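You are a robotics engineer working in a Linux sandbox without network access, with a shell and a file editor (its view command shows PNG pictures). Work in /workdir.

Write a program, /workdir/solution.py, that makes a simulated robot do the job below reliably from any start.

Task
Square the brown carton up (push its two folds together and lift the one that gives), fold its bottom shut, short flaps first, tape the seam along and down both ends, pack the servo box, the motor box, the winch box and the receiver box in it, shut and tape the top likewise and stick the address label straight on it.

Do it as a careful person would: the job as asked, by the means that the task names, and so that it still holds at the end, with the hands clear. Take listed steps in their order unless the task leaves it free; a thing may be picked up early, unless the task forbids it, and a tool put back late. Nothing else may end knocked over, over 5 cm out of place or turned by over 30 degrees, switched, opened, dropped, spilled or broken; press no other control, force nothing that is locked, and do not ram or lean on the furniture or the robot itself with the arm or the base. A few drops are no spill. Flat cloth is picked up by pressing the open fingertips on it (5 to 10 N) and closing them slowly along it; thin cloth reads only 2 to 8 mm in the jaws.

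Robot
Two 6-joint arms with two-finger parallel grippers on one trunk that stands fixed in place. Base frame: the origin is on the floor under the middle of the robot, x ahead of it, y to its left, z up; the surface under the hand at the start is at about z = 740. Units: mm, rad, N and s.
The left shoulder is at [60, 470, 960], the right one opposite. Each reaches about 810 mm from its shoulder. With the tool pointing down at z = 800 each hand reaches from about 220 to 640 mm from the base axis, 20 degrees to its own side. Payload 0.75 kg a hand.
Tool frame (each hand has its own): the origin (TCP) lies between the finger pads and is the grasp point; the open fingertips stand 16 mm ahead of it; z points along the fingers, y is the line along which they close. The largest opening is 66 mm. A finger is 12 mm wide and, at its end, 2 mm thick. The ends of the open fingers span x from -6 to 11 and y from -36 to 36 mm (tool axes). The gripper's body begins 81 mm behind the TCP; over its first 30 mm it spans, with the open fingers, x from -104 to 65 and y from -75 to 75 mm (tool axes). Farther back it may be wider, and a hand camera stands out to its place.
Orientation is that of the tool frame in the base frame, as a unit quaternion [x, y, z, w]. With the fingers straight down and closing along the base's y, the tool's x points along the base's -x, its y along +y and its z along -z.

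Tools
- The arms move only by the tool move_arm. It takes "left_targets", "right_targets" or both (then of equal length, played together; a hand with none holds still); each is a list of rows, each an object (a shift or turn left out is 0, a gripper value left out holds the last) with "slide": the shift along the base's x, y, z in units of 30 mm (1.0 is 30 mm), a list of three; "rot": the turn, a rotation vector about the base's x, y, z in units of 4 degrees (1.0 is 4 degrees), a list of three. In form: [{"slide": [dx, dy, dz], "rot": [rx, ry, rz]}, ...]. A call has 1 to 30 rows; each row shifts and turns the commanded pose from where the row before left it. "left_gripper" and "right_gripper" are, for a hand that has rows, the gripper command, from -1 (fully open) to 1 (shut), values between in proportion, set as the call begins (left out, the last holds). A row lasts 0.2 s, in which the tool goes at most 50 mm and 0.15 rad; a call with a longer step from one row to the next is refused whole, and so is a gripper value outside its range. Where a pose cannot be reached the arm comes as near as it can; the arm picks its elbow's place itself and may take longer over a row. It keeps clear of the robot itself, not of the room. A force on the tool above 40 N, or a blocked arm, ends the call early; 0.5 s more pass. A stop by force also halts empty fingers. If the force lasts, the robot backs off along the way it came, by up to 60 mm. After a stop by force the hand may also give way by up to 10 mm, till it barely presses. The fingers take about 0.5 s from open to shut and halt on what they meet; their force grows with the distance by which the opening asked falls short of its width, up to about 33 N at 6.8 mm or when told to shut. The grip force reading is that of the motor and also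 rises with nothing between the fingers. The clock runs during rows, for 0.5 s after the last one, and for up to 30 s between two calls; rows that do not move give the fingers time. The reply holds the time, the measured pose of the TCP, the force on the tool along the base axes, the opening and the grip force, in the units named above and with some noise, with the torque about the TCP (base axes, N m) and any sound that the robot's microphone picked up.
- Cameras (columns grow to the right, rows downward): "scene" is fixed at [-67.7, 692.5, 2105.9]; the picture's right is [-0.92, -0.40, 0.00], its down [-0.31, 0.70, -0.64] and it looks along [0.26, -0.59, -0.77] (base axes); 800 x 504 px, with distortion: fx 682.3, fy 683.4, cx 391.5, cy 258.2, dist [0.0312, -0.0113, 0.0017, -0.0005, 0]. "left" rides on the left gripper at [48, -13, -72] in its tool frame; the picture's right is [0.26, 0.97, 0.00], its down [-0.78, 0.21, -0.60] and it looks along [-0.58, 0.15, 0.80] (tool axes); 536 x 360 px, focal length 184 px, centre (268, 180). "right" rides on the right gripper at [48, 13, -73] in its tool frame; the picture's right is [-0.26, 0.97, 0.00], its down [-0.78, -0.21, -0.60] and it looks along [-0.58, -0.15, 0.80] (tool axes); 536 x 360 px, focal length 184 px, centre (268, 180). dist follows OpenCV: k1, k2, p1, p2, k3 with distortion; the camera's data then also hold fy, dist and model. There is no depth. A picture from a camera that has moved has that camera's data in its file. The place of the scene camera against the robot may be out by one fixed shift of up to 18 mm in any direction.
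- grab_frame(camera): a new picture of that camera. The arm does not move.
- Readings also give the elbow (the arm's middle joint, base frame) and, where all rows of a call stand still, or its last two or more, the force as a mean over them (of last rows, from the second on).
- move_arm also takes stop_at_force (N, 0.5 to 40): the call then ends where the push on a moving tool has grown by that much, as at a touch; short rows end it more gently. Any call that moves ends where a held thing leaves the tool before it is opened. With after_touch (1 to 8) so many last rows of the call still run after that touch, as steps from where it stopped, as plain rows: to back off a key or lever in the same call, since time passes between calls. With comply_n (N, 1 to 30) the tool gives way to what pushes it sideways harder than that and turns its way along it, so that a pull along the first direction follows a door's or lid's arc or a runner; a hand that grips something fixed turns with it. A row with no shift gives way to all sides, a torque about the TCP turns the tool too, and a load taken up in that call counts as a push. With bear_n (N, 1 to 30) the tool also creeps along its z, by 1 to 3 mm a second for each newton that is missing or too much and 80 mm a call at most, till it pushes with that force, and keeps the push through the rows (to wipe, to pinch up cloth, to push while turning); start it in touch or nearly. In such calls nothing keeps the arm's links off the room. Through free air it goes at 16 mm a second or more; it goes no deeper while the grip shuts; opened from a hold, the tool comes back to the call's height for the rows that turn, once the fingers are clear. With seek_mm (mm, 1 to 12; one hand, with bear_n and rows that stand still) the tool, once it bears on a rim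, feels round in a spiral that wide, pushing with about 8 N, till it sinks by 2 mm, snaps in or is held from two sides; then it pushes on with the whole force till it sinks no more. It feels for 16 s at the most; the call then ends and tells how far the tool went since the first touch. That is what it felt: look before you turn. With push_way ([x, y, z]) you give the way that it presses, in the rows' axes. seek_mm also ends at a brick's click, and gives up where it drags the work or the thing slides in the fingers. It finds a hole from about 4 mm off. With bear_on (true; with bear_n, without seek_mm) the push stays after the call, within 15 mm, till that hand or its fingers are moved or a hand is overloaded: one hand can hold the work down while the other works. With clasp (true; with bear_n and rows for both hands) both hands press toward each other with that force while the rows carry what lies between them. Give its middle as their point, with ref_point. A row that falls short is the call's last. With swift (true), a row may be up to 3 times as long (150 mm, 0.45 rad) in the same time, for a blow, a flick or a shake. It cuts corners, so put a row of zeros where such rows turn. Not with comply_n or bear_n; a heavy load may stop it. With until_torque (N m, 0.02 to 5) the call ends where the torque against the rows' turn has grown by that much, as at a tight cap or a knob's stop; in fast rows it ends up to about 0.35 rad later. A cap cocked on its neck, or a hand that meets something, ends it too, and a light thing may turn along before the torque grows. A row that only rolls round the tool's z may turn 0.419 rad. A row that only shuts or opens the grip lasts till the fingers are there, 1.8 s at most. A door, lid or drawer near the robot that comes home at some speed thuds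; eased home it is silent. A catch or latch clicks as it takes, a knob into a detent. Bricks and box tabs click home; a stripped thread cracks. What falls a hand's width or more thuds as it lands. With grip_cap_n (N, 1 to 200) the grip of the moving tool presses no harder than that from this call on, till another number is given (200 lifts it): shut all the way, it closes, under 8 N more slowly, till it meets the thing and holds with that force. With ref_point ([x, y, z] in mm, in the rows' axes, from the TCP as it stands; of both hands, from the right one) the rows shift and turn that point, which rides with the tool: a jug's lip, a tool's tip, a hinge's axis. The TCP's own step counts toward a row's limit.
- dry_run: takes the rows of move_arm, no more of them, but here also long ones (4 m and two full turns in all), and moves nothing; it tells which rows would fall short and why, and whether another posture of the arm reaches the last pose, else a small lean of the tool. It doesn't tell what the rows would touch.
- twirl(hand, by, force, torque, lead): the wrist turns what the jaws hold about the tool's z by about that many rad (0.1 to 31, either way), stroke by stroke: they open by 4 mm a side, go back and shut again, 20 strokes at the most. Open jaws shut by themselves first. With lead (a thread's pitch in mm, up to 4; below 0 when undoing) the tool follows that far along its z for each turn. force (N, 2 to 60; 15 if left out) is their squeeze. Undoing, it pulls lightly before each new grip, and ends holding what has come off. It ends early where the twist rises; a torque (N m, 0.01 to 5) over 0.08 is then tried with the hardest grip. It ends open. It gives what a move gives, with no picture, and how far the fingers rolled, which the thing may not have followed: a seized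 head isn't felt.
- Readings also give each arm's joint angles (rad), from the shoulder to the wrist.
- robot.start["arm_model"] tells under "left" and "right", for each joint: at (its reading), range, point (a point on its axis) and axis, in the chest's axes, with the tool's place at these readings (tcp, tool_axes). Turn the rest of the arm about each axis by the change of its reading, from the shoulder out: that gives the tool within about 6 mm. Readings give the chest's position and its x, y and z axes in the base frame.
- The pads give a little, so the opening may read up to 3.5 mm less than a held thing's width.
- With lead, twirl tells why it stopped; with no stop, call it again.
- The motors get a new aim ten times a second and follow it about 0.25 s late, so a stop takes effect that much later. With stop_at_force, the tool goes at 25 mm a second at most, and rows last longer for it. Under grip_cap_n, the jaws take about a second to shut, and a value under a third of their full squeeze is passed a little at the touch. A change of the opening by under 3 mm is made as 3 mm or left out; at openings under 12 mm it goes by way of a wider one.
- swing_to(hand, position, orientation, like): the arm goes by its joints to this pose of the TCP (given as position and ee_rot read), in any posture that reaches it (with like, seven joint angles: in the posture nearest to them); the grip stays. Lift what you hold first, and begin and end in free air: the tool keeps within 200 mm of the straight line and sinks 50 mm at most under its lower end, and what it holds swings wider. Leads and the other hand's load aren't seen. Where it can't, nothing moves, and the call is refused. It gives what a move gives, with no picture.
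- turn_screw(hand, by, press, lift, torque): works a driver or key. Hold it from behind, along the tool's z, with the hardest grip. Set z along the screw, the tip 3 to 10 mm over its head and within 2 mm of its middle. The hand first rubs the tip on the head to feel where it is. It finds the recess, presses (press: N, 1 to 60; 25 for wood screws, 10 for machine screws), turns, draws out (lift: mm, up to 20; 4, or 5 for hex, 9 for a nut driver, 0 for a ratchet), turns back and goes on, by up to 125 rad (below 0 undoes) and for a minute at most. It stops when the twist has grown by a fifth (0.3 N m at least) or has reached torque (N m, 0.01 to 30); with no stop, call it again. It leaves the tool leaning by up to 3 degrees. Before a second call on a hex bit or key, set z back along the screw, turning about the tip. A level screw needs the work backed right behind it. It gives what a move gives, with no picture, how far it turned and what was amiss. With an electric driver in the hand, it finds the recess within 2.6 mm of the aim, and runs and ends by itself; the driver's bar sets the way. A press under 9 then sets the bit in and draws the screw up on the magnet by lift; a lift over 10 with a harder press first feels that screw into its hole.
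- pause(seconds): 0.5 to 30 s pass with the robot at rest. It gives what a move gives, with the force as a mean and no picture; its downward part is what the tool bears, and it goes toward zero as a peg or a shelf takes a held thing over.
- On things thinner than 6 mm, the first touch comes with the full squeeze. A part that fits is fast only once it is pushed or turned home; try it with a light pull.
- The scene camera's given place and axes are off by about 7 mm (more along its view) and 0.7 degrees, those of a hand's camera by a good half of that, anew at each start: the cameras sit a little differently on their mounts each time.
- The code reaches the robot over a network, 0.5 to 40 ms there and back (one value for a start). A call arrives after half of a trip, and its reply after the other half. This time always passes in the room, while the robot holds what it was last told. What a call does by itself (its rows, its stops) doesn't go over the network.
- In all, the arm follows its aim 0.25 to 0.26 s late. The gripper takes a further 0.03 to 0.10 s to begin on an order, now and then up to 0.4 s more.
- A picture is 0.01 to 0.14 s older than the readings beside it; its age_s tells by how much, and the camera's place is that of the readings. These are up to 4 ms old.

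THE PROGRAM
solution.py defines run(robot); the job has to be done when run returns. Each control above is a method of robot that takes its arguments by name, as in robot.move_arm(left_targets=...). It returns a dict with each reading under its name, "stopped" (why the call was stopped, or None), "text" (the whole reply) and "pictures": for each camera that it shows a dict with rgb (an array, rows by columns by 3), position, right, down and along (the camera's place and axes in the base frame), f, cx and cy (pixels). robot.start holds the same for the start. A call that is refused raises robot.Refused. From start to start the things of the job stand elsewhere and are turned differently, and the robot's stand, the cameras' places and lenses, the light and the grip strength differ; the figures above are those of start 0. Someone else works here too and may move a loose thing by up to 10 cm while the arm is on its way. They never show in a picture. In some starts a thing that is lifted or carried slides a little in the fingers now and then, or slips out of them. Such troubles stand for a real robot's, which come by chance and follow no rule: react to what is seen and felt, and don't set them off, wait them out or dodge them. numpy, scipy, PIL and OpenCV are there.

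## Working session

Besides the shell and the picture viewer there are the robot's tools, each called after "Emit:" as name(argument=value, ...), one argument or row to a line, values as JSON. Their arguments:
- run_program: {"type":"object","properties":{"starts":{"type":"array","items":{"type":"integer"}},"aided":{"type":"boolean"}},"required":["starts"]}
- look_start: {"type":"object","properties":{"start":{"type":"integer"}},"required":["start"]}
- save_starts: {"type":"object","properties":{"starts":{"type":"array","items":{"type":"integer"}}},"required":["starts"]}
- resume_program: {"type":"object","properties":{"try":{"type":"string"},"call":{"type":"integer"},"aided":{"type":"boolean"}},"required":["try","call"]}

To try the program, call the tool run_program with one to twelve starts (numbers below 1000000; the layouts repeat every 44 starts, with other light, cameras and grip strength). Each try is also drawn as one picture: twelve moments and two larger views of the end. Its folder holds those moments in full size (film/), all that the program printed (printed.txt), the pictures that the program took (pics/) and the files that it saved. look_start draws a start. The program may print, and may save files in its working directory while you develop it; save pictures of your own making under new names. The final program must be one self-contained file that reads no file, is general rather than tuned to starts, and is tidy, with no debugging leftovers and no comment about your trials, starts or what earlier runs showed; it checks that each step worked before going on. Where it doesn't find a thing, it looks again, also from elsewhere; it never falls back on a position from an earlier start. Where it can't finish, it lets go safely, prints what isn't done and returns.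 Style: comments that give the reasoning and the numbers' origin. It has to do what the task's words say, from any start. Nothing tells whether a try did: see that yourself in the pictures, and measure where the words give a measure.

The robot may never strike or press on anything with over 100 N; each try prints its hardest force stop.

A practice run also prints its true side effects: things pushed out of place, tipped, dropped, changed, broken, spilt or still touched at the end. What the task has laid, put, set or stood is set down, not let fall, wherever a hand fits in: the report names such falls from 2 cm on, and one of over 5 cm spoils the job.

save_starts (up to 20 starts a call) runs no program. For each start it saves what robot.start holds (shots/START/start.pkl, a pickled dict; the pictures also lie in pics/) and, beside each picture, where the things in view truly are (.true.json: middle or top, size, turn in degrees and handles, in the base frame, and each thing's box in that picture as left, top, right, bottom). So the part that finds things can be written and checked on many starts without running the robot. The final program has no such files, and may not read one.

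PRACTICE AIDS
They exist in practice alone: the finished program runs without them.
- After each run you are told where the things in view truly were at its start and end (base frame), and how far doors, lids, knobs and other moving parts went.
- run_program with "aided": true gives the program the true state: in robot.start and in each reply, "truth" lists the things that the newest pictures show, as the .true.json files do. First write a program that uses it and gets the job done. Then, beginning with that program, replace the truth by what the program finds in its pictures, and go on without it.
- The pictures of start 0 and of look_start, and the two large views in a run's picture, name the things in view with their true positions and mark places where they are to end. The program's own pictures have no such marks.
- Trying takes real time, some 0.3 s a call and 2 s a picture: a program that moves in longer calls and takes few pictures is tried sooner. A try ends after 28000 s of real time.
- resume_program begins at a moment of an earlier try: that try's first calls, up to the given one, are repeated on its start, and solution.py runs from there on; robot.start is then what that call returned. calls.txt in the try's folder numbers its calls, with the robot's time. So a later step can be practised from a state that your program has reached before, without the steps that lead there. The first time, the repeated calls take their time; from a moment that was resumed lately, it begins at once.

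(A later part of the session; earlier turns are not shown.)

```bash
cd /workdir && sed -n 1,380p src/p7_job.py
```

```text
# ---------------------------------------------------------------- the job

# The tape gun lying on its side: origin in its middle, x toward the roller, z up.
ROLLER = vec(141.5, -50.5, 0)
GUN_BLOCKS = ([span(Pose(), (-154, -30, -29), (-15, -4, 18)), span(Pose(), (60, -63, -29), (154, -10, 29))]
              + [Block(Pose((40, 7.5, 0), rz(k * np.pi / 4)), (106, 44, 58)) for k in range(4)])
GUN_BALLS = np.array([(x, -18, 0, 22) for x in (-135, -100, -65, -30)]
                     + [(40, 7, 0, 58), (100, -40, 0, 30), (135, -45, 0, 28)], float)
# It is held at the root of its handle, next to its weight, where it does not swivel in the jaws.
GUN_GRIP = Pose((-45, -18.5, -2), DOWN @ rz(np.pi))
# With the seam at this yaw the left hand can hold the carton while the gun goes down either end.
WORK_YAW = 52 * RAD
GOODS = ('servo', 'motor', 'winch', 'receiver')


class Job:
    """The robot and what is known about the things."""

    def __init__(self, robot):
        self.body = Body(robot)
        self.left, self.right = self.body.arms
        self.carton = None
        self.gun = None            # its pose on the table
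        self.gun_held = False
        self.gun_grip = GUN_GRIP   # the tool's pose in the gun's frame
        self.goods = {}            # name: block, for those that are not yet packed
        self.board = None
        self.label = None          # its pose on the feeder

    def room(self, without=()):
        """Everything but the carton."""
        feeder = Pose(vec(*self.label.p[:2], TABLE), self.label.R)
        blocks = [self.board, span(feeder, (-36, -61, 0), (88, 61, 77)), span(feeder, (-58, -39, 73), (0, 39, 77))]
        # The leaflet leans back from behind the feeder, and a wall stands beyond the gun.
        blocks.append(span(Pose(feeder.p + X * 95, ry(25 * RAD)), (0, -540, 0), (300, -70, 320)))
        blocks.append(span(Pose(vec(0, self.gun.p[1] - 230, TABLE)), (-400, -300, -300), (1200, 0, 1200)))
        if not self.gun_held:
            blocks += [Block(self.gun @ part.pose, 2 * part.half) for part in GUN_BLOCKS]
        return blocks + [block for name, block in self.goods.items() if name not in without]

    def everything(self):
        return self.room() + self.carton.blocks()

    def plan(self, arm, options, keep=None, work=None, **more):
        """The best of these paths; see `choose`. The carton is the work unless told otherwise."""
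        return choose(self.body, arm, options, self.room() if keep is None else keep,
                      self.carton.blocks() if work is None else work, **more)

    def enter(self, arm, plan):
        """Takes the arm to the beginning of a planned path, and gives that path."""
        path, posture, room = plan
        if room < -3:
            raise Trouble('the %s hand has no room for its next step' % arm.hand)
        travel(self.body, arm, posture, self.everything(), margin=15, within=2)
        return path

    def reach(self, arm, *options, **more):
        return self.enter(arm, self.plan(arm, *options, **more))

    def bear(self, arm, force):
        """Leaves the hand pressing down."""
        self.body.play({arm: [arm.goal] * 12}, press=[arm], bear_n=force, push_way=[0, 0, -1], bear_on=True)

    def touch(self, arm):
        """Lets the fingertips down till they rest, and gives the hand's pose there."""
        self.body.push(arm, [arm.goal] * 8, bear_n=4, push_way=[0, 0, -1])
        arm.goal = arm.pose
        return arm.pose

    def work_place(self):
        """Where the carton is shut: as near to the left arm as board and feeder allow.

        It stays as far from the table's edge as the board is, and the hand must fit beside the gun.
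        """
        room = Blocks(self.room())
        x = self.board.pose.p[0] + 5
        for y in np.arange(min(self.board.pose.p[1] - 200, max(-140, self.gun.p[1] + 270)), -400, -5):
            K = Carton.standing((x, y), WORK_YAW, 'bottom').rim
            outline = [(*K([u * 124, v * 87, 0])[:2], z, 0)
                       for u in (-1, 0, 1) for v in (-1, 0, 1) for z in (TABLE + 5, TABLE + 70)]
            if room.clearance(np.array(outline)) > 22:
                return vec(x, y)
        raise Trouble('there is no free place for the carton')


def under_fold(angle, lead, below):
    """A finger's place (y, z) under the right fold, which turns about the front wall's edge."""
    return -LONG / 2 + lead - WIDE * np.cos(angle * RAD), WIDE * np.sin(angle * RAD) - below


def stop_behind_fold(job, plan):
    """Stands the left fingertips on the table behind the left fold, or the carton slips under them."""
    path = job.enter(job.left, plan)
    job.body.go(job.left, path[1], step=10, within=2)
    return job.touch(job.left)


def crack_carton(job, force=21, skew=0):
    """Pushes the flat carton's folds together and lifts the right one till the walls have given.

    The push opens it only by the 3 mm that its line lies above the lower creases. So the fingers
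    stand upright, where they meet both layers, and rock through that.
    """
    body, left, right = job.body, job.left, job.right
    C = job.carton.pose
    way = C.R[:, 1]
    body.hands({left: 0, right: 0})
    # Angle of the walls, lean of the tool and push in N.
    steps = ((1.2, -2, force), (7, 6, force), (16, 8, 0.6 * force), (29, 8, 6), (42, 8, 2))

    def plans(x):
        stops = [[placed(TIP, R, C([x, y, z])) for y, z in ((132, 35), (130, 5))]
                 for R in leans((-60, -75, -90), (12, 18, 24), (0, 150, 180, 210), C.R)]
        pushes = [[placed(TIP, C.R @ rx((across + skew) * RAD) @ ry(along * RAD) @ DOWN @ rz(roll),
                          C([np.clip(x, -34, 34), y, z]))
                   for across, (y, z) in [(-2, (-304, 30)), (-2, (-303, 5))]
                   + [(across, under_fold(a, 4, 1.5 + a / 6)) for a, across, _ in steps]]
                  for along in (0, -15, 15) for roll in (0, np.pi)]
        return job.plan(left, stops), job.plan(right, pushes)

    stop, path = max(possible(plans, (-34, 0, -64, 34)), key=lambda both: min(8, both[0][2], both[1][2]))
    stop, path = stop_behind_fold(job, stop), job.enter(right, path)
    body.go(right, path[1], step=10, within=2)
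    lift = Z * (job.touch(right).p[2] - path[1].p[2] + 5)
    print('lift', lift, C.local(stop(TIP)))
    stopped = body.move({left: [left.braced(stop, -way * s[2], standing=True) for s in steps],
                         right: [right.braced(pose.shifted(lift), way * s[2]) for pose, s in zip(path[2:], steps)]},
                        press=body.arms, step=4)
    job.note('given')
    # Flat, the folds are 410 apart; at the last step they are 384 apart.
    given = not stopped and np.linalg.norm(C.local(left.pose(TIP))[1:] - C.local(right.pose(TIP))[1:]) < 408
    print('apart', np.linalg.norm(C.local(left.pose(TIP))[1:] - C.local(right.pose(TIP))[1:]))
    body.move({left: [stop], right: [path[4].shifted(-way * 4), path[1].shifted(Z * 12), path[0].shifted(Z * 40)]}, step=9)
    retreat(body, left, -90 * stop.R[:, 2])
    if not given:
        raise Trouble('the folds did not give')


def open_carton(job):
    """Lifts the right fold of the cracked carton up and over, well past square."""
    body, left, right = job.body, job.left, job.right
    C, shear = job.carton.pose, job.carton.shear / RAD
    body.hands({left: 0, right: OPEN})
    first = under_fold(shear, -16, min(10, 3 * shear - 4))
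    rise = [under_fold(a, 14, min(14, a)) for a in np.linspace(shear, 70, 7)]
    # Creases spring back to about half of their largest fold.
    # Meanwhile it is slid to the right, to keep its left wall off the goods.
    over = [under_fold(a, slid - CARD / np.sin(a * RAD) + 18 / np.tan(a * RAD), below)
            for a, slid, below in ((83, 10, 14), (95, 8, 15), (108, 5, 16), (134, -35, 20),
                                   (120, -35, 18), (105, -35, 16), (92, -35, 12), (90, -36, 2))]
    risen = Carton(C, 82 * RAD).blocks()

    def plans(x):
        stops = [[placed(TIP, R, C([x, y, z])) for y, z in ((134, 35), (130, 7))]
                 for R in leans((-75, -90, -105), (30, 35, 42), (30, 120, 150, 180, 210), C.R)]
        pushes = [[placed(TIP - Y * OPEN / 2 * np.sign(R[1, 1]), R, C([np.clip(x, -34, 34), y, z]))
                   for y, z in [np.add(first, (-3, 35)), first] + rise + over]
                  for R in (C.R @ rx(20 * RAD) @ ry(along * RAD) @ DOWN @ rz(roll)
                            for along in (0, -15, 15) for roll in (0, np.pi))]
        return job.plan(left, stops, job.room() + risen), job.plan(right, pushes)

    stop, path = max(possible(plans, (-34, 0, 34, -64, 64, -74)), key=lambda both: min(10, both[0][2], both[1][2]))
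    stop, path = stop_behind_fold(job, stop), job.enter(right, path)
    body.go(right, path[1], step=10, within=2)
    body.push(right, path[2:10], step=6)
    job.note('risen')
    # The other finger now presses on top, so that the table's friction can take the left hand's place.
    job.bear(right, 14)
    job.note('borne')
    retreat(body, left, -50 * stop.R[:, 2], C.R @ vec(0, 120, 130))
    job.note('left away')
    body.push(right, path[10:12], step=7, bear_n=10, push_way=[0, 0, -1])
    job.note('past')
    body.push(right, path[12:13], step=7)
    job.note('over')
    body.push(right, path[13:15], step=7)
    job.note('back')
    body.push(right, path[15:], step=3)
    job.note('back')
    retreat(body, right, C.R @ vec(0, -12, 12), Z * 60)


def tumbled(carton, edge, away, place, yaw, steps):
    """The carton as it tips `away` over an edge on the table, while it is dragged to a place and yaw.

    A step is the angle that it has tipped by and the part of the drag that is done.
    """
    swing = (yaw - carton.yaw + np.pi / 2) % np.pi - np.pi / 2

    def moved(angle, part, shift):
        R = rz(part * swing) @ turn(np.cross(Z, away) * angle * RAD)
        return Carton(placed(edge, R, edge + part * shift) @ carton.pose, carton.shear, carton.folds)

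    shift = np.r_[place - moved(90, 1, 0).middle[:2], 0]
    return [moved(angle, part, shift) for angle, part in steps]


def tip_up(job, end, place, yaw):
    """Takes the lying carton by the upper flap of that end, and stands it on the other end."""
    body, right = job.body, job.right
    carton = job.carton
    away = carton.pose.R[:, 0] * (1 if end == 'bottom' else -1)
    low = Pose(vec(*carton.middle[:2], TABLE), frame(Z, x=away))
    edge = low([HIGH / 2 + (FLAP if end == 'bottom' else CARD), 0, 0])
    way = tumbled(carton, edge, low.R[:, 0], place, yaw, ((25, 0.05), (35, 0.3), (50, 0.75), (65, 1), (78, 1), (90, 1)))
    # The flap is taken in line with the carton's weight. It is bent up, as the hand cannot lie level.
    crease = low @ Pose((-HIGH / 2, 0, WIDE * np.sin(carton.shear) + CARD / 2))
    paths = []
    for R in leans((0, 15, 30, 45, -15, -30), [90], (90, 270)):
        grip = Pose((-60, 0, 0), R)
        first = crease @ Pose(R=ry(27 * RAD)) @ grip
        paths.append([(first @ Pose((0, 0, -50))).shifted(-Z * 14), first.shifted(-Z * 14), first]
                     + [step.pose @ carton.pose.inv() @ crease @ grip for step in way])
    body.hands({right: 60})
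    path = job.reach(right, paths)
    body.go(right, path[1], step=10, within=2)
    body.go(right, path[2], step=4, grips={right: 0}, rest=2)
    job.note('taken')
    body.go(right, *path[3:], step=12, within=2)
    job.note('up')
    job.carton = way[-1]
    leave_flap(job)


def square_up(job):
    """Presses the standing carton's two sharp corners toward each other till it is square."""
    body, left, right = job.body, job.left, job.right
    carton = job.carton
    place, yaw, flap = carton.middle, carton.yaw, ('back', 'bottom')
    # It springs back by a degree or two.
    way = [Carton.standing(place, yaw, 'bottom', shear) for shear in np.linspace(carton.shear, 93 * RAD, 3)]
    # The right hand holds the flap next to the far corner.
    held = take_flap(job, [flap], [-80], way)

    def catch(carton, R):
        """The open fingertips touch the two flaps beside the near corner, just above the rim."""
        corner = carton.pose([-HIGH / 2 - 20, LONG / 2, 0])
        front, side = -carton.plate('front').R[:, 2], -carton.plate('left').R[:, 2]
        half = R[:, 1] * np.sign(R[:, 1] @ front) * OPEN / 2
        return placed(TIP, R, np.linalg.solve([front, side, Z], [front @ (corner - half),
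                                                                 side @ (corner + half) + CARD / 2, corner[2]]))

    paths = [[catch(way[0], R).shifted(-unit(R[:, 2] * vec(1, 1, 0)) * 50)] + [catch(c, R) for c in way]
             for R in leans((-15, -25, -35), (55, 70, 85), (0, 180))]
    body.hands({left: OPEN})
    path = job.reach(left, paths)
    body.go(left, path[1], step=10, within=2)
    body.move({left: path[2:], right: held[1:]}, step=6)
    body.move({left: [path[-1]], right: [held[-1]]})
    body.go(left, path[-1].shifted(path[0].p - path[1].p), path[-1] @ Pose((0, 0, -110)), step=20)
    leave_flap(job)


def take_flap(job, flaps, places, way):
    """The right hand takes one of the upright flaps; gives its poses for the cartons along `way`."""
    body, right = job.body, job.right
    paths = []
    for flap, along, skew, face in product(flaps, places, (0, -20, 20, -40, 40), (Z, -Z)):
        grip = Pose((64, along, 0), frame(rz(skew * RAD) @ -X, y=face))
        poses = [carton.folded({flap: job.carton.folds.get(flap, 0)}).plate(flap) @ grip for carton in way]
        paths.append([poses[0] @ Pose((0, 0, -50))] + poses)
    body.hands({right: 44})
    path = job.reach(right, paths)
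    body.go(right, path[1], step=12, within=2)
    body.grip(right, 0)
    return path[1:]


def leave_flap(job):
    job.body.grip(job.right, 30)
    job.body.go(job.right, job.right.pose @ Pose((0, 0, -65)), step=20)


def shift_carton(job, place, yaw, up):
    """Slides the open, standing carton to a place, by a flap."""
    carton = job.carton
    swing = (yaw - carton.yaw + np.pi / 2) % np.pi - np.pi / 2
    way = [Carton.standing(carton.middle[:2] + t * (place - carton.middle[:2]), carton.yaw + t * swing, up, carton.shear)
           for t in (0, 0.33, 0.67, 1)]
    path = take_flap(job, [(wall, up) for wall in WALLS], [0], way)
    job.body.go(job.right, *path[1:], step=12, within=2)
    leave_flap(job)


def on_short(side, angle, reach, along, off=3.0):
    """A point `off` outside a short flap that is folded by `angle`, in the rim's frame."""
    c, s = np.cos(angle * RAD), np.sin(angle * RAD)
    return vec(side * (LONG / 2 - reach * s + off * c), along, -CARD + reach * c + off * s)


def on_long(side, angle, reach, along, off=3.0):
    c, s = np.cos(angle * RAD), np.sin(angle * RAD)
    return vec(along, side * (WIDE / 2 - reach * s + off * c), reach * c + off * s)


FOLDS = (0, 15, 30, 45, 60, 75, 91)


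def fold_shorts(job, end):
    """Pushes the short flaps against each other, and leaves the right jaws as a wedge between their edges.

    Every flap springs back when let go, and the carton slides at a touch. So each push has a
    counter-push, and each flap is held till the next one lies on it.
    """
    body, left, right = job.body, job.left, job.right
    carton = job.carton
    K = carton.rim
    shorts = [carton.flap_toward(end, side * K.R[:, 0]) for side in (-1, 1)]
    body.hands({left: 0, right: OPEN})
    # The line is as far from the first long flap as the hand's camera allows.
    line, paths = -9, []
    for tilt in (0, 15, 25):
        def pose(angle, point, finger):
            R = K.R @ rx(tilt * max(0, 1 - angle / 60) * RAD) @ frame(-Z, x=-Y)
            return placed(TIP + Y * finger, R, K(point))
        paths.append([pose(0, on_short(1, 0, r, line, 30), -34) for r in (110, 68)]
                     + [pose(a, on_short(1, a, 68 + a / 15, line), -34) for a in FOLDS]
                     + [pose(90, (x, line, z), 0) for x, z in ((3, -6), (0, -15), (0, -23))])
    wedge = job.reach(right, paths)
    push = job.reach(left, [[placed(TIP, R, K(on_short(-1, 0, 64, line, 45)))]
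                            + [placed(TIP, R, K(on_short(-1, a, 64 - a / 7, line))) for a in FOLDS]
                            for R in leans((0, -12, -25), (45, 55, 65, 72), (0, 90, 180, 270), K.R)],
                     job.room() + carton.blocks(without=shorts))
    body.go(right, wedge[1], step=12, within=2)
    body.move({left: push[1:], right: wedge[2:-3]}, step=7)
    body.go(right, *wedge[-3:], step=5)
    retreat(body, left, K.R @ vec(-15, 0, 20), K.R @ vec(-90, 0, 40), step=14)
    job.carton = carton.folded({flap: np.pi / 2 for flap in shorts})


def fold_first_long(job, end):
    """The upper left finger folds the long flap on its side and stays on it; the lower one backs the wall."""
    body, left, right = job.body, job.left, job.right
    K = job.carton.rim
    flap = job.carton.flap_toward(end, K.R[:, 1])
    paths = []
    for x, R in product((-50, -65), leans((-90, -75, -60), (35, 45), (90, 270), K.R)):
        across = R[:, 1] * np.sign(R[2, 1]) * OPEN
        last = -across @ K.R[:, 1] - CARD
        # The finger slides down the flap as it folds it, so that its friction holds the carton back.
        points = [on_long(1, 0, 76, x, 40)] + [on_long(1, a, np.interp(a, (0, 52, 91), (76, last + 5, last)), x)
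                                               for a in (0, 17, 35, 52, 64, 77, 91)]
        paths.append([placed(TIP, R, K(point) - across / 2) for point in points])
    body.hands({left: OPEN})
    push = job.reach(left, paths, job.room() + job.carton.blocks(without=[flap]))
    # Half folded, the long flap already lies over the short ones' corners and holds them.
    for p in push[1:5]: body.go(left, p, step=7); job.note('half')
    body.go(right, right.pose.shifted(Z * 140), step=15, grips={right: 56})
    body.push(left, push[5:], step=7)
    job.bear(left, 14)
    job.carton = job.carton.folded({flap: np.pi / 2})


def fold_second_long(job, end):
    """The right hand folds the last flap, in line with the left finger at the wall, or the carton would turn."""
    body, left, right = job.body, job.left, job.right
    K = job.carton.rim
    flap = job.carton.flap_toward(end, -K.R[:, 1])
    x = max(-50, K.local(left.pose(TIP))[0])
    body.hands({right: 0})
    path = job.reach(right, [[placed(TIP, R, K(on_long(-1, 0, 70, x, 35)))]
                             + [placed(TIP, R, K(on_long(-1, a, 70 - a / 9, x))) for a in FOLDS]
                             for R in leans((90, 105, 120), (30, 42), (0, 90, 180, 270), K.R)],
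                     job.room() + job.carton.blocks(without=[flap]))
    job.note('entered')
    body.push(right, path[1:5], step=7)
    job.note('half')
    body.push(right, path[5:], step=7)
    job.bear(right, 10)
    job.note('down')
    retreat(body, left, K.R @ vec(0, 12, 30), K.R @ vec(0, 50, 50), step=12)
    job.carton = job.carton.folded({flap: np.pi / 2, job.carton.flap_toward(end, K.R[:, 1]): 52 * RAD})


def hold_seam(job, end):
    """One left finger folds the first long flap down again; the other lands on the second one."""
    body, left, right = job.body, job.left, job.right
    K = job.carton.rim
    flap = job.carton.flap_toward(end, K.R[:, 1])
```

```bash
cd /workdir && sed -n 381,750p src/p7_job.py
```

```text
    paths = []
    for R in leans((0, -12, -24), (35, 45, 55, 65), (0, 180), K.R):
        across = R[:, 1] * np.sign(R[:, 1] @ K.R[:, 1]) * 62
        x = -97 + across @ K.R[:, 0]
        paths.append([placed(TIP, R, K(on_long(1, a, 56, x, 5)) - across / 2) for a in (20, 40, 56, 72, 90)])
    body.hands({left: 60})
    hold = job.reach(left, paths, job.room() + job.carton.blocks(without=[flap]))
    body.push(left, hold[1:], step=7)
    job.bear(left, 16)
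    job.note('held')
    retreat(body, right, Z * 30, K.R @ vec(30, -30, 80))
    job.carton = job.carton.folded({flap: np.pi / 2})


def fold_shut(job, end):
    for step in (fold_shorts, fold_first_long, fold_second_long, hold_seam):
        step(job, end)
        job.see_carton()


def take_gun(job):
    body, right = job.body, job.right
    # The wrist's roll has a gap just where this grip falls; a gun that is taken askew turns into line.
    grips = [job.gun @ Pose(GUN_GRIP.p, rz(askew * RAD) @ GUN_GRIP.R) for askew in (0, 4, -4, 8, -8, 12, -12)]
    grip = next((g for g in grips if postures('right', g) and postures('right', g.shifted(Z * 60))), grips[0])
    body.hands({right: 50})
    travel(body, right, grip.shifted(Z * 60), job.everything(), margin=15, within=2)
    body.go(right, grip, step=10, within=2)
    if not 17 < body.grip(right, 0) < 26:
        raise Trouble('the tape gun is not in the jaws')
    job.gun, job.gun_held = grip @ GUN_GRIP.inv(), True
    right.load = np.column_stack([GUN_GRIP.local(GUN_BALLS[:, :3]), GUN_BALLS[:, 3]])
    body.go(right, grip.shifted(Z * 30), step=6)
    body.go(right, grip.shifted(Z * 110), step=15)


def return_gun(job):
    body, right = job.body, job.right
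    grip = job.gun @ job.gun_grip
    travel(body, right, grip.shifted(Z * 70), job.everything(), margin=15, within=2)
    body.go(right, grip.shifted(Z * 8), step=12, within=2)
    body.push(right, [grip.shifted(-Z * 4)], step=3)
    body.grip(right, 50)
    job.gun_held, right.load = False, None
    body.go(right, grip.shifted(Z * 90), step=15)


def run_tape(job, stop=False):
    """One strip: up the right end, along the seam and down the left end.

    The gun twists in the jaws like a spring. Held aslant to the card, it evens out the roller's push.
    """
    body, left, right = job.body, job.left, job.right
    K = job.carton.rim
    end, top = LONG / 2 + CARD + 12, 14.5      # where the roller's middle is when it touches

    def gun(angle, x, z):
        """The tool's pose with the roller at (x, z) and the gun pointing `angle` down from the seam."""
        return placed(ROLLER, K.R @ ry(angle * RAD) @ rx(np.pi / 2), K([x, 0, z])) @ job.gun_grip

    def roll(way, force, *path, step=7):
        body.push(right, path, step=step, bear_n=force, push_way=(K.R @ way).tolist())
        job.note('roll')

    def free(*path):
        """Off the card; the push has left the arm's aim off, so each pose is reached before the next."""
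        right.lag = np.zeros(6)
        for pose in path:
            if body.go(right, pose, step=7, within=3):
                raise Trouble('the tape gun was stopped')
        job.note('free')

    start = job.reach(right, [[gun(130, end + 45, -66), gun(130, end + 28, -66)]],
                      beyond=[gun(130, end, top), gun(86, 100, top), gun(86, -end, top), gun(30, -end, -60)])
    body.go(right, gun(130, end + 3, -66), step=10, within=2)
    roll(-X, 4, *[gun(130, end, -66)] * 4, gun(130, end, 4), step=5)
    free(gun(120, end + 3, top + 4), gun(86, end - 18, top + 3))
    roll(-Z, 5, *[gun(86, end - 18, top)] * 4, gun(86, -20, top))

    # The tape now holds the flaps. The left hand makes way, and holds the carton beside the seam.
    body.go(left, left.pose.shifted(Z * 60), step=15)
    body.hands({left: 0})
    hold = job.reach(left, [[placed(TIP, R, K([x, 62, z])) for z in (35, 7)] for x in (-70, -50)
                            for R in leans((-60, -75, -90), (45, 55, 65), (0, 90, 180, 270), K.R)], job.everything(), [])
    body.go(left, hold[1], step=8, within=2)
    job.bear(left, 20)
    roll(-Z, 5, gun(86, 14 - end, top))
    if stop: return
    free(gun(70, 8 - end, top + 4), gun(45, -end - 4, top), gun(30, -end - 3, -2))
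    roll(X, 3, *[gun(30, -end, -2)] * 4, gun(30, -end, -41), step=5)
    for a in (44, 52, 58, 64):
        roll(X, 3, gun(a, -end, -41), step=5)
    free(gun(55, -end - 25, -41), gun(55, -end - 40, 40))
    body.go(right, gun(75, -end - 40, 110), step=15)
    retreat(body, left, Z * 70)


def slide_shut(job, place, yaw):
    """Both open hands clasp the shut carton's ends and take it along the table."""
    body = job.body
    line = job.carton.rim @ Pose((0, 0, -26))
    end = Pose(vec(*place, line.p[2]), rz(yaw - np.pi / 2))
    way = [line.toward(end, t) for t in (0, 0.33, 0.67, 1)]
    body.hands({arm: OPEN for arm in body.arms})
    paths = {}
    for arm in body.arms:
        side, options = -SIDE[arm.hand], []
        for face, tilt, aslant in product((1, -1), (80, 70, 60, 50), (0, 18)):
            R = rx(side * aslant * RAD) @ ry(-side * tilt * RAD) @ frame(-side * X, y=face * Y)
            tool = placed(TIP, R, (side * (LONG / 2 + 10), 0, 0))
            off = tool.shifted(X * side * 14)
            options.append([way[0] @ off @ Pose((0, 0, -35)), way[0] @ off] + [step @ tool for step in way] + [end @ off])
        paths[arm] = job.reach(arm, options)
    body.move({arm: path[1:3] for arm, path in paths.items()}, step=8)
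    if body.move({arm: path[2:3] * 8 + path[3:-1] for arm, path in paths.items()},
                 step=12, press=body.arms, clasp=True, bear_n=3):
        raise Trouble('the hands were stopped while they held the carton')
    job.note('slid')
    for arm in body.arms:
        arm.lag = np.zeros(6)
    body.move({arm: path[-1:] for arm, path in paths.items()}, step=6)
    for arm in body.arms:
        retreat(body, arm, -60 * arm.pose.R[:, 2])


def pin_down(job, top, spots):
    """The left fingertips press on one of these spots of a level face, and stay there."""
    job.body.hands({job.left: 0})
    paths = [[placed(TIP, R, top([x, y, z])) for z in (35, 7)] for x, y in spots
             for R in leans((-55, -80, -105), (40, 52, 64), (0, 180, 90, 270))]
    job.body.go(job.left, job.reach(job.left, paths, job.everything(), [])[1], step=8, within=2)
    job.bear(job.left, 20)


def lay_down(job, place):
    """Takes the near flap that the carton stands on by its right end, and lays the carton on its far wall.

    No other part of the shut carton fits the jaws. The inner finger pushes the short flap aside
    and wedges between the two, so the carton is pinned down while it goes in and comes out.
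    """
    body, left, right = job.body, job.left, job.right
    carton = job.carton
    K = carton.rim
    edge = vec(*K([0, WIDE / 2 + CARD / 2, 0])[:2], TABLE)
    paths = []
    for yaw, tilt in product((5, -5, 15), (24, 30)):
        way = tumbled(carton, edge, K.R[:, 1], place, yaw * RAD, ((5, 0.05), (20, 0.25), (45, 0.6), (70, 0.9), (90, 1)))
        grip = Pose(vec(*K([LONG / 2 - 8, -WIDE / 2, 0])[:2], TABLE + 42), K.R @ ry(-tilt * RAD) @ frame(-X, x=-Z))
        held = [step.pose @ carton.pose.inv() @ grip for step in way]
        paths.append([grip @ Pose((0, 0, -60)), grip @ Pose((0, 0, -40)), grip] + held + [held[-1] @ Pose((0, 0, -60))])
    body.hands({right: 34})
    path = job.reach(right, paths)
    pin_down(job, K, ((-85, -62),))
    body.go(right, path[1], step=10, within=2)
    job.note('before')
    body.go(right, path[2], step=4, within=3)
    job.note('in')
    if body.grip(right, 0) < 1:
        raise Trouble('the flap is not in the jaws')
    job.note('shut')
    retreat(body, left, Z * 40, vec(-20, 150, 90))
    body.go(right, *path[3:-1], step=10, within=2)
    job.note('laid')
    job.carton = Carton(path[-2] @ path[2].inv() @ carton.pose, carton.shear, carton.folds)
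    pin_down(job, Pose(job.carton.middle + Z * (WIDE + CARD) / 2, rz(job.carton.yaw)), ((-25, 85),))
    job.note('pinned')
    body.grip(right, 16)
    body.go(right, path[-1], step=6)
    job.note('out')
    retreat(body, left, Z * 40, vec(-20, 190, 110))


def turning_place(job):
    """With its ends toward the two arms, the carton keeps 40 mm from the board and leaves the hand room by the gun."""
    board = job.board.pose.p
    return vec(board[0] + 40, min(board[1] - 272, max(-115, job.gun.p[1] + 300)))


PACKING_YAW = 85 * RAD


def packing_place(job):
    """Side on and well to the right of the board, so that a box can be put down between the two."""
    board = job.board.pose.p
    return vec(board[0] + 5, max(job.gun.p[1] + 190, min(board[1] - 370, -200)))


def box_grips(box, slants):
    """Tool poses on a box, in its own frame. A slant leans the fingers toward the camera, about the jaws' line."""
    up = np.argmax(np.abs(box.pose.R[2]))
    top = box.half[up]
    point = box.pose.p + Z * max(top - 14, 20 - top)
    return [box.pose.inv() @ Pose(point, frame(-Z, y=way * box.pose.R[:, k]) @ ry(slant * RAD))
            for k in range(3) if k != up and box.half[k] < 27 for way in (1, -1) for slant in slants]


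def from_above(pose, height):
    return [pose.shifted(Z * height), pose]


def into_carton(job, box, grip, slot):
    """The ways in which the hand can bring a box to a slot: along its fingers, with its back toward the middle."""
    K = job.carton.rim
    hand = box.pose @ grip
    level = frame(Z, y=hand.R[:, 1])
    under = Pose(box.pose.p - Z * (np.abs(box.pose.R[2]) @ box.half), level)
    ways = []
    for flip in (0, np.pi):
        end = K @ Pose(slot, rz(flip)) @ under.inv() @ hand
        ways.append([end.shifted(Z * 205 - K.R[:, 0] * slot[0] * 0.7), end])
    return ways


def carry_box(job, arm, name, take, put):
    """Picks a box up and sets it down, along two planned paths."""
    body = job.body
    box = job.goods[name]
    width = 2 * np.abs(take[0][1].R[:, 1] @ box.pose.R) @ box.half
    body.hands({arm: OPEN})
    above, grip = job.enter(arm, take)
    body.go(arm, grip, step=10, within=2)
    if not width - 5 < body.grip(arm, width - 5) < width + 3:
        print('grip', arm.width, width)
    held = grip.inv() @ box.pose
    del job.goods[name]
    arm.load = np.array([[*held.p, np.linalg.norm(box.half) - 6]])
    body.go(arm, above, step=10)
    path = job.enter(arm, put)
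    job.note('over')
    body.go(arm, path[1].toward(path[0], 0.5), step=12, within=2)
    body.go(arm, path[1].shifted(Z * 6), step=10, within=2)
    job.note('down')
    down = job.touch(arm)
    job.note('touch')
    body.grip(arm, width + 14)
    arm.load, arm.lag = None, np.zeros(6)
    body.go(arm, path[1].toward(path[0], 0.5), path[0], step=12)
    return Block(down @ held, 2 * box.half)


def packing_plan(job, name, box, slot):
    """The right hand's way to a box and from there into the carton."""
    others = job.room(without=[name]) + job.carton.blocks()

    def plans(grip):
        return (job.plan(job.right, [from_above(box.pose @ grip, 55)], others, []),
                job.plan(job.right, into_carton(job, box, grip, slot), job.everything(), [], enough=8))

    return max(possible(plans, box_grips(box, (8, 15, 22, -24, -32))), key=ease)


def ease(plans):
    """How comfortable two plans are, in mm of clearance; a nearly stretched arm counts as tight."""
    return min(min(room, 3 + min(inverse(hand, pose)[1] for pose in path for hand in SIDE
                                 if np.allclose(forward(hand, q).p, path[0].p, atol=1)) / 8) for path, q, room in plans)


def relay_plan(job, name, slot):
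    """The left hand's way to a box and from there to a spot where the right hand can take it."""
    box, board = job.goods[name], job.board
    others = job.room(without=[name]) + job.carton.blocks()
    height = np.abs(box.pose.R[2]) @ box.half
    long = box.pose.R[:, np.argmax(box.half * (np.abs(box.pose.R[2]) < 0.5))]
    R = rz(np.arctan(long[0] / long[1])) @ box.pose.R

    def plans(y):
        spot = vec(board.pose.p[0] - 60, y, TABLE)
        inside = board.pose.local(spot)[:2]
        outside = np.max(np.abs(inside) - board.half[:2])
        there = Block(Pose(spot + Z * (height + 2 * board.half[2] * (outside < 0)), R), 2 * box.half)
        if -25 < outside < 45 or any(np.linalg.norm((b.pose.p - spot)[:2]) < 85 for n, b in job.goods.items() if n != name):
            raise Trouble('there is no free spot for the %s box' % name)
        onward = ease(packing_plan(job, name, there, slot))
        both = max(possible(lambda grip: [job.plan(job.left, [from_above(b.pose @ grip, 55)], others, []) for b in (box, there)],
                            box_grips(box, (0, 18, 32, -18, -32, -45))), key=ease)
        return min(onward, ease(both)) - abs(y) / 200, both

    return max(possible(plans, np.arange(-125, 101, 25)), key=lambda found: found[0])[1]


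def pack(job):
    floor = -HIGH + CARD
    slots = [vec(54, 0, floor), vec(-54, 0, floor)]
    for name in GOODS:
        slot = slots.pop(0)
        try:
            plan = packing_plan(job, name, job.goods[name], slot)
        except Trouble:
            plan = None
        print(name, plan and round(ease(plan)))
        if not plan or ease(plan) < 5:
            both = relay_plan(job, name, slot)
            print('relay', round(ease(both)), both[1][0][1].p.round())
            job.goods[name] = carry_box(job, job.left, name, *both)
            retreat(job.body, job.left, vec(-20, 170, 130))
            plan = packing_plan(job, name, job.goods[name], slot)
            print(round(ease(plan)))
        box = carry_box(job, job.right, name, *plan)
        slots.append(job.carton.rim.local(box.pose.p) * (1, 0, 1) + Z * (np.abs(box.pose.R[2]) @ box.half))


LABEL = vec(114, 76)
BITE = 14.0      # how far the fingertips reach over the label's end


def label_hand(grip, near, slope):
    """The tool's pose when the label's near third, which is stiff in the jaws, slopes down from the frame `near`."""
    return near @ Pose(R=ry(slope * RAD)) @ Pose((BITE, 0, 0)) @ grip


def laying(job, grip):
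    """The way down on to the middle of the left flap. The far end lands first and then stays where it is."""
    K = job.carton.rim @ Pose((0, WIDE / 4, CARD))
    third, slope, poses = LABEL[0] / 3, 32, []
    for droop, above in ((46, 25), (46, 0), (30, 0), (15, 0), (0, 0)):
        c, s = 2 * np.cos(droop * RAD) + np.cos(slope * RAD), 2 * np.sin(droop * RAD) + np.sin(slope * RAD)
        poses.append(label_hand(grip, K @ Pose((LABEL[0] / 2 - third * c, 0, third * s + above)), slope))
    return poses


def take_label(job):
    """Pinches the end that stands out of the feeder, and draws the label off."""
    body, left = job.body, job.left
    near = job.label @ Pose((-LABEL[0] / 2, 0, 0))

    def plans(grip):
        low, shut = (label_hand(grip, near @ Pose((x, 0, z)), 25) for x, z in ((1, 6), (3, 16)))
        take = [low.shifted(-near.R[:, 0] * 40), low, shut, shut.shifted(near.R @ vec(-100, 0, 70))]
        return job.plan(left, [take], job.everything(), []), job.plan(left, [laying(job, grip)]), grip

    grips = [placed(TIP, R, (0, 0, 0)) for R in leans((0, -15, -30), [90], (90, 270))]
    take, _, grip = max(possible(plans, grips), key=lambda found: ease(found[:2]))
    body.hands({left: 22})
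    path = job.enter(left, take)
    body.go(left, path[1], step=6, within=1.5)
    body.go(left, path[2], step=3, grips={left: 0}, rest=3)
    left.load = np.column_stack([grip.local([(x, y, -x / 4) for x in (5, 45, 85) for y in (-30, 0, 30)]), [11] * 9])
    body.go(left, path[3], step=6)
    return grip


def stick_label(job, grip):
    """The right fingertips stick the label's far end down, the left hand lets go, and the rest is pressed on."""
    body, left, right = job.body, job.left, job.right
    K = job.carton.rim @ Pose((0, WIDE / 4, CARD))
    path = job.reach(left, [laying(job, grip)])
    job.note('above')
    body.go(left, path[1], step=5, within=1.5)
    job.note('edge')
    body.go(left, *path[2:], step=4, within=1.5)
    job.note('laid')
    left.load = None
    body.hands({right: 0})
    press = job.reach(right, [[placed(TIP, R, K([38, 0, z])) for z in (35, 5)]
                              for R in leans((40, 70, 100), (0, 15, 30), (0, 90, 180, 270))])
    body.go(right, press[1], step=8, within=2)
    job.bear(right, 8)
    job.note('pressed')
    body.go(left, path[-1].shifted(Z * 5), step=2, grips={left: 13}, rest=3)
    job.note('opened')
    body.go(left, path[-1].shifted(K.R @ vec(-30, 0, 9)), step=4)
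    job.note('out')
    retreat(body, left, K.R @ vec(-30, 0, 60), vec(0, 120, 60))
    for x in (-38, -76):
        spot = press[1].shifted(K.R[:, 0] * x)
        right.lag = np.zeros(6)
        body.go(right, right.pose.shifted(Z * 30), spot.shifted(Z * 25), spot, step=8, within=2)
        job.bear(right, 8)
        job.note('pressed')
    retreat(body, right, Z * 120)
```

```bash
cd /workdir; cat m7.py; cat m11.py; cat solution.py
```

```text
import sys,glob; sys.path.insert(0,'src'); from lib import *
from m5 import shots_of,NAMES
rng=np.random.default_rng(0); Q={}
for h in SIDE:
    Q[h]=[]
    while len(Q[h])<150:
        P=Pose((rng.uniform(300,560),rng.uniform(-200,250) if h=='left' else rng.uniform(-550,50),rng.uniform(750,950)),lean(rng.uniform(-180,180),rng.uniform(0,70),rng.uniform(0,360)))
        Q[h]+=[q for q in postures(h,P) if q[4]>0 or rng.random()<.3]
OF={}
for f in sorted(glob.glob('runs/089_*/survey.pkl')):
    shots,T=shots_of(f); eyes=Eyes(None); off,mo,sc,eyes.grey,TT=load(f[:-10]+'cal.pkl'); st=int(f.split('start')[1].split('/')[0])
    for h in SIDE: eyes.offsets[h].x[:]=off[h]; eyes.mounts[h].x[:]=mo[h]; eyes.mounts[h].spread=vec(0,0,0,.25,.25,.25)
    eyes.scene.x[:]=sc; V=[eyes.view(*s) for s in shots]
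    t=T['red tape gun']; z=lambda n,z:Pose(vec(*T[n]['centre'][:2],z),tpose(T[n]).R)
    def mk(sp): return [CartonThing(Carton(z('brown carton',740),3*RAD),sp,1),Thing([centred(BOARD,'wood')],z('goods board',744.5),sp)]+[Thing([centred(*BOXES[n])],tpose(T[n+' box']),sp) for n in GOODS]+[Thing(FEEDER,tpose(T['address label']),sp),Thing(GUN,Pose(t['centre'],rz(t['yaw']*RAD)),ON_TABLE*15)]
    th=mk(vec(.4,.4,0,0,0,.3)); fit(V,th,th,(8,4,2,1.2)); true={h:eyes.offsets[h].x.copy() for h in SIDE}; C0=th[0].pose; OF[st]=true
    for t_ in th: t_.spread[:6]=ON_TABLE*20
    fit(V,th,th,(2,1.2,1.2)); G=th[0].pose@C0.inv(); s=f'{st} {I(th[0].x[:2])}'
    for h in SIDE:
        E=np.array([forward(h,q+eyes.offsets[h].x*RAD)(TIP)-G(forward(h,q+true[h]*RAD)(TIP)) for q in Q[h]])
        s+=f' {h} rms {np.sqrt((E**2).mean(0))} max {np.linalg.norm(E,axis=1).max():.1f} off {true[h]}'
    print(s)
pickle.dump(OF,open('offs.pkl','wb'))
import sys,glob; sys.path.insert(0,'src'); from lib import *
from m5 import shots_of,NAMES
np.set_printoptions(precision=2)
for f in sorted(glob.glob('runs/089_*/survey.pkl'))[:8]:
    shots,T=shots_of(f); eyes=Eyes(None); off,mo,sc,eyes.grey,TT=load(f[:-10]+'cal.pkl'); st=int(f.split('start')[1].split('/')[0])
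    for h in SIDE: eyes.offsets[h].x[:]=off[h]; eyes.mounts[h].x[:]=mo[h]; eyes.mounts[h].spread=vec(0,0,0,.25,.25,.25)
    eyes.scene.x[:]=sc; V=[eyes.view(*s) for s in shots]; L={n:Unknown([2,1,1,1]) for n in ('scene',*SIDE)}
    t=T['red tape gun']; z=lambda n,z:Pose(vec(*T[n]['centre'][:2],z),tpose(T[n]).R); sp=vec(.4,.4,0,0,0,.3)
    th=[CartonThing(Carton(z('brown carton',740),3*RAD),sp,1),Thing([centred(BOARD,'wood')],z('goods board',744.5),sp)]+[Thing([centred(*BOXES[n])],tpose(T[n+' box']),sp) for n in GOODS]+[Thing(FEEDER,tpose(T['address label']),sp),Thing(GUN,Pose(t['centre'],rz(t['yaw']*RAD)),ON_TABLE*15)]
    fit(V,th,th,(8,4,2))
    for v,s in zip(V,shots):
        l=L[s[0]]; v.unknowns.append(l)
        if s[0]!='scene': v.unknowns[0].spread[:]=[8]*3+[1]*3
        def cam(c=v.camera,l=l):
            P=c(); P.k=l.x.copy(); return P
        def pixels(points,camera=None,v=v):
            c=camera or v.camera(); lo=c.local(points); u=lo[...,:2]/np.maximum(lo[...,2:],1)
            return v.f*u*(1+c.k[0]/100+c.k[3]/100*np.minimum((u*u).sum(-1,keepdims=True),4))+v.centre+c.k[1:3]
        v.camera=cam; v.pixels=pixels
    fit(V,th,th,(3,2,1.2,1.2)); print(st,*[f'{n} {l.x}' for n,l in L.items()],eyes.scene.x)
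import sys; sys.path.insert(0,'/workdir/src'); from lib import *
def run(robot):
    body=Body(Spy(robot)); eyes=Eyes(body); shots=survey(body,eyes)
    for n,p,a in shots: p['rgb']=cv2.imencode('.png',p['rgb'])[1]
    pickle.dump(([(n,p,[vars(x)|dict(shown=None,goal=None,mount=None) for x in a]) for n,p,a in shots],dict(TR)),open('survey.pkl','wb'))
```

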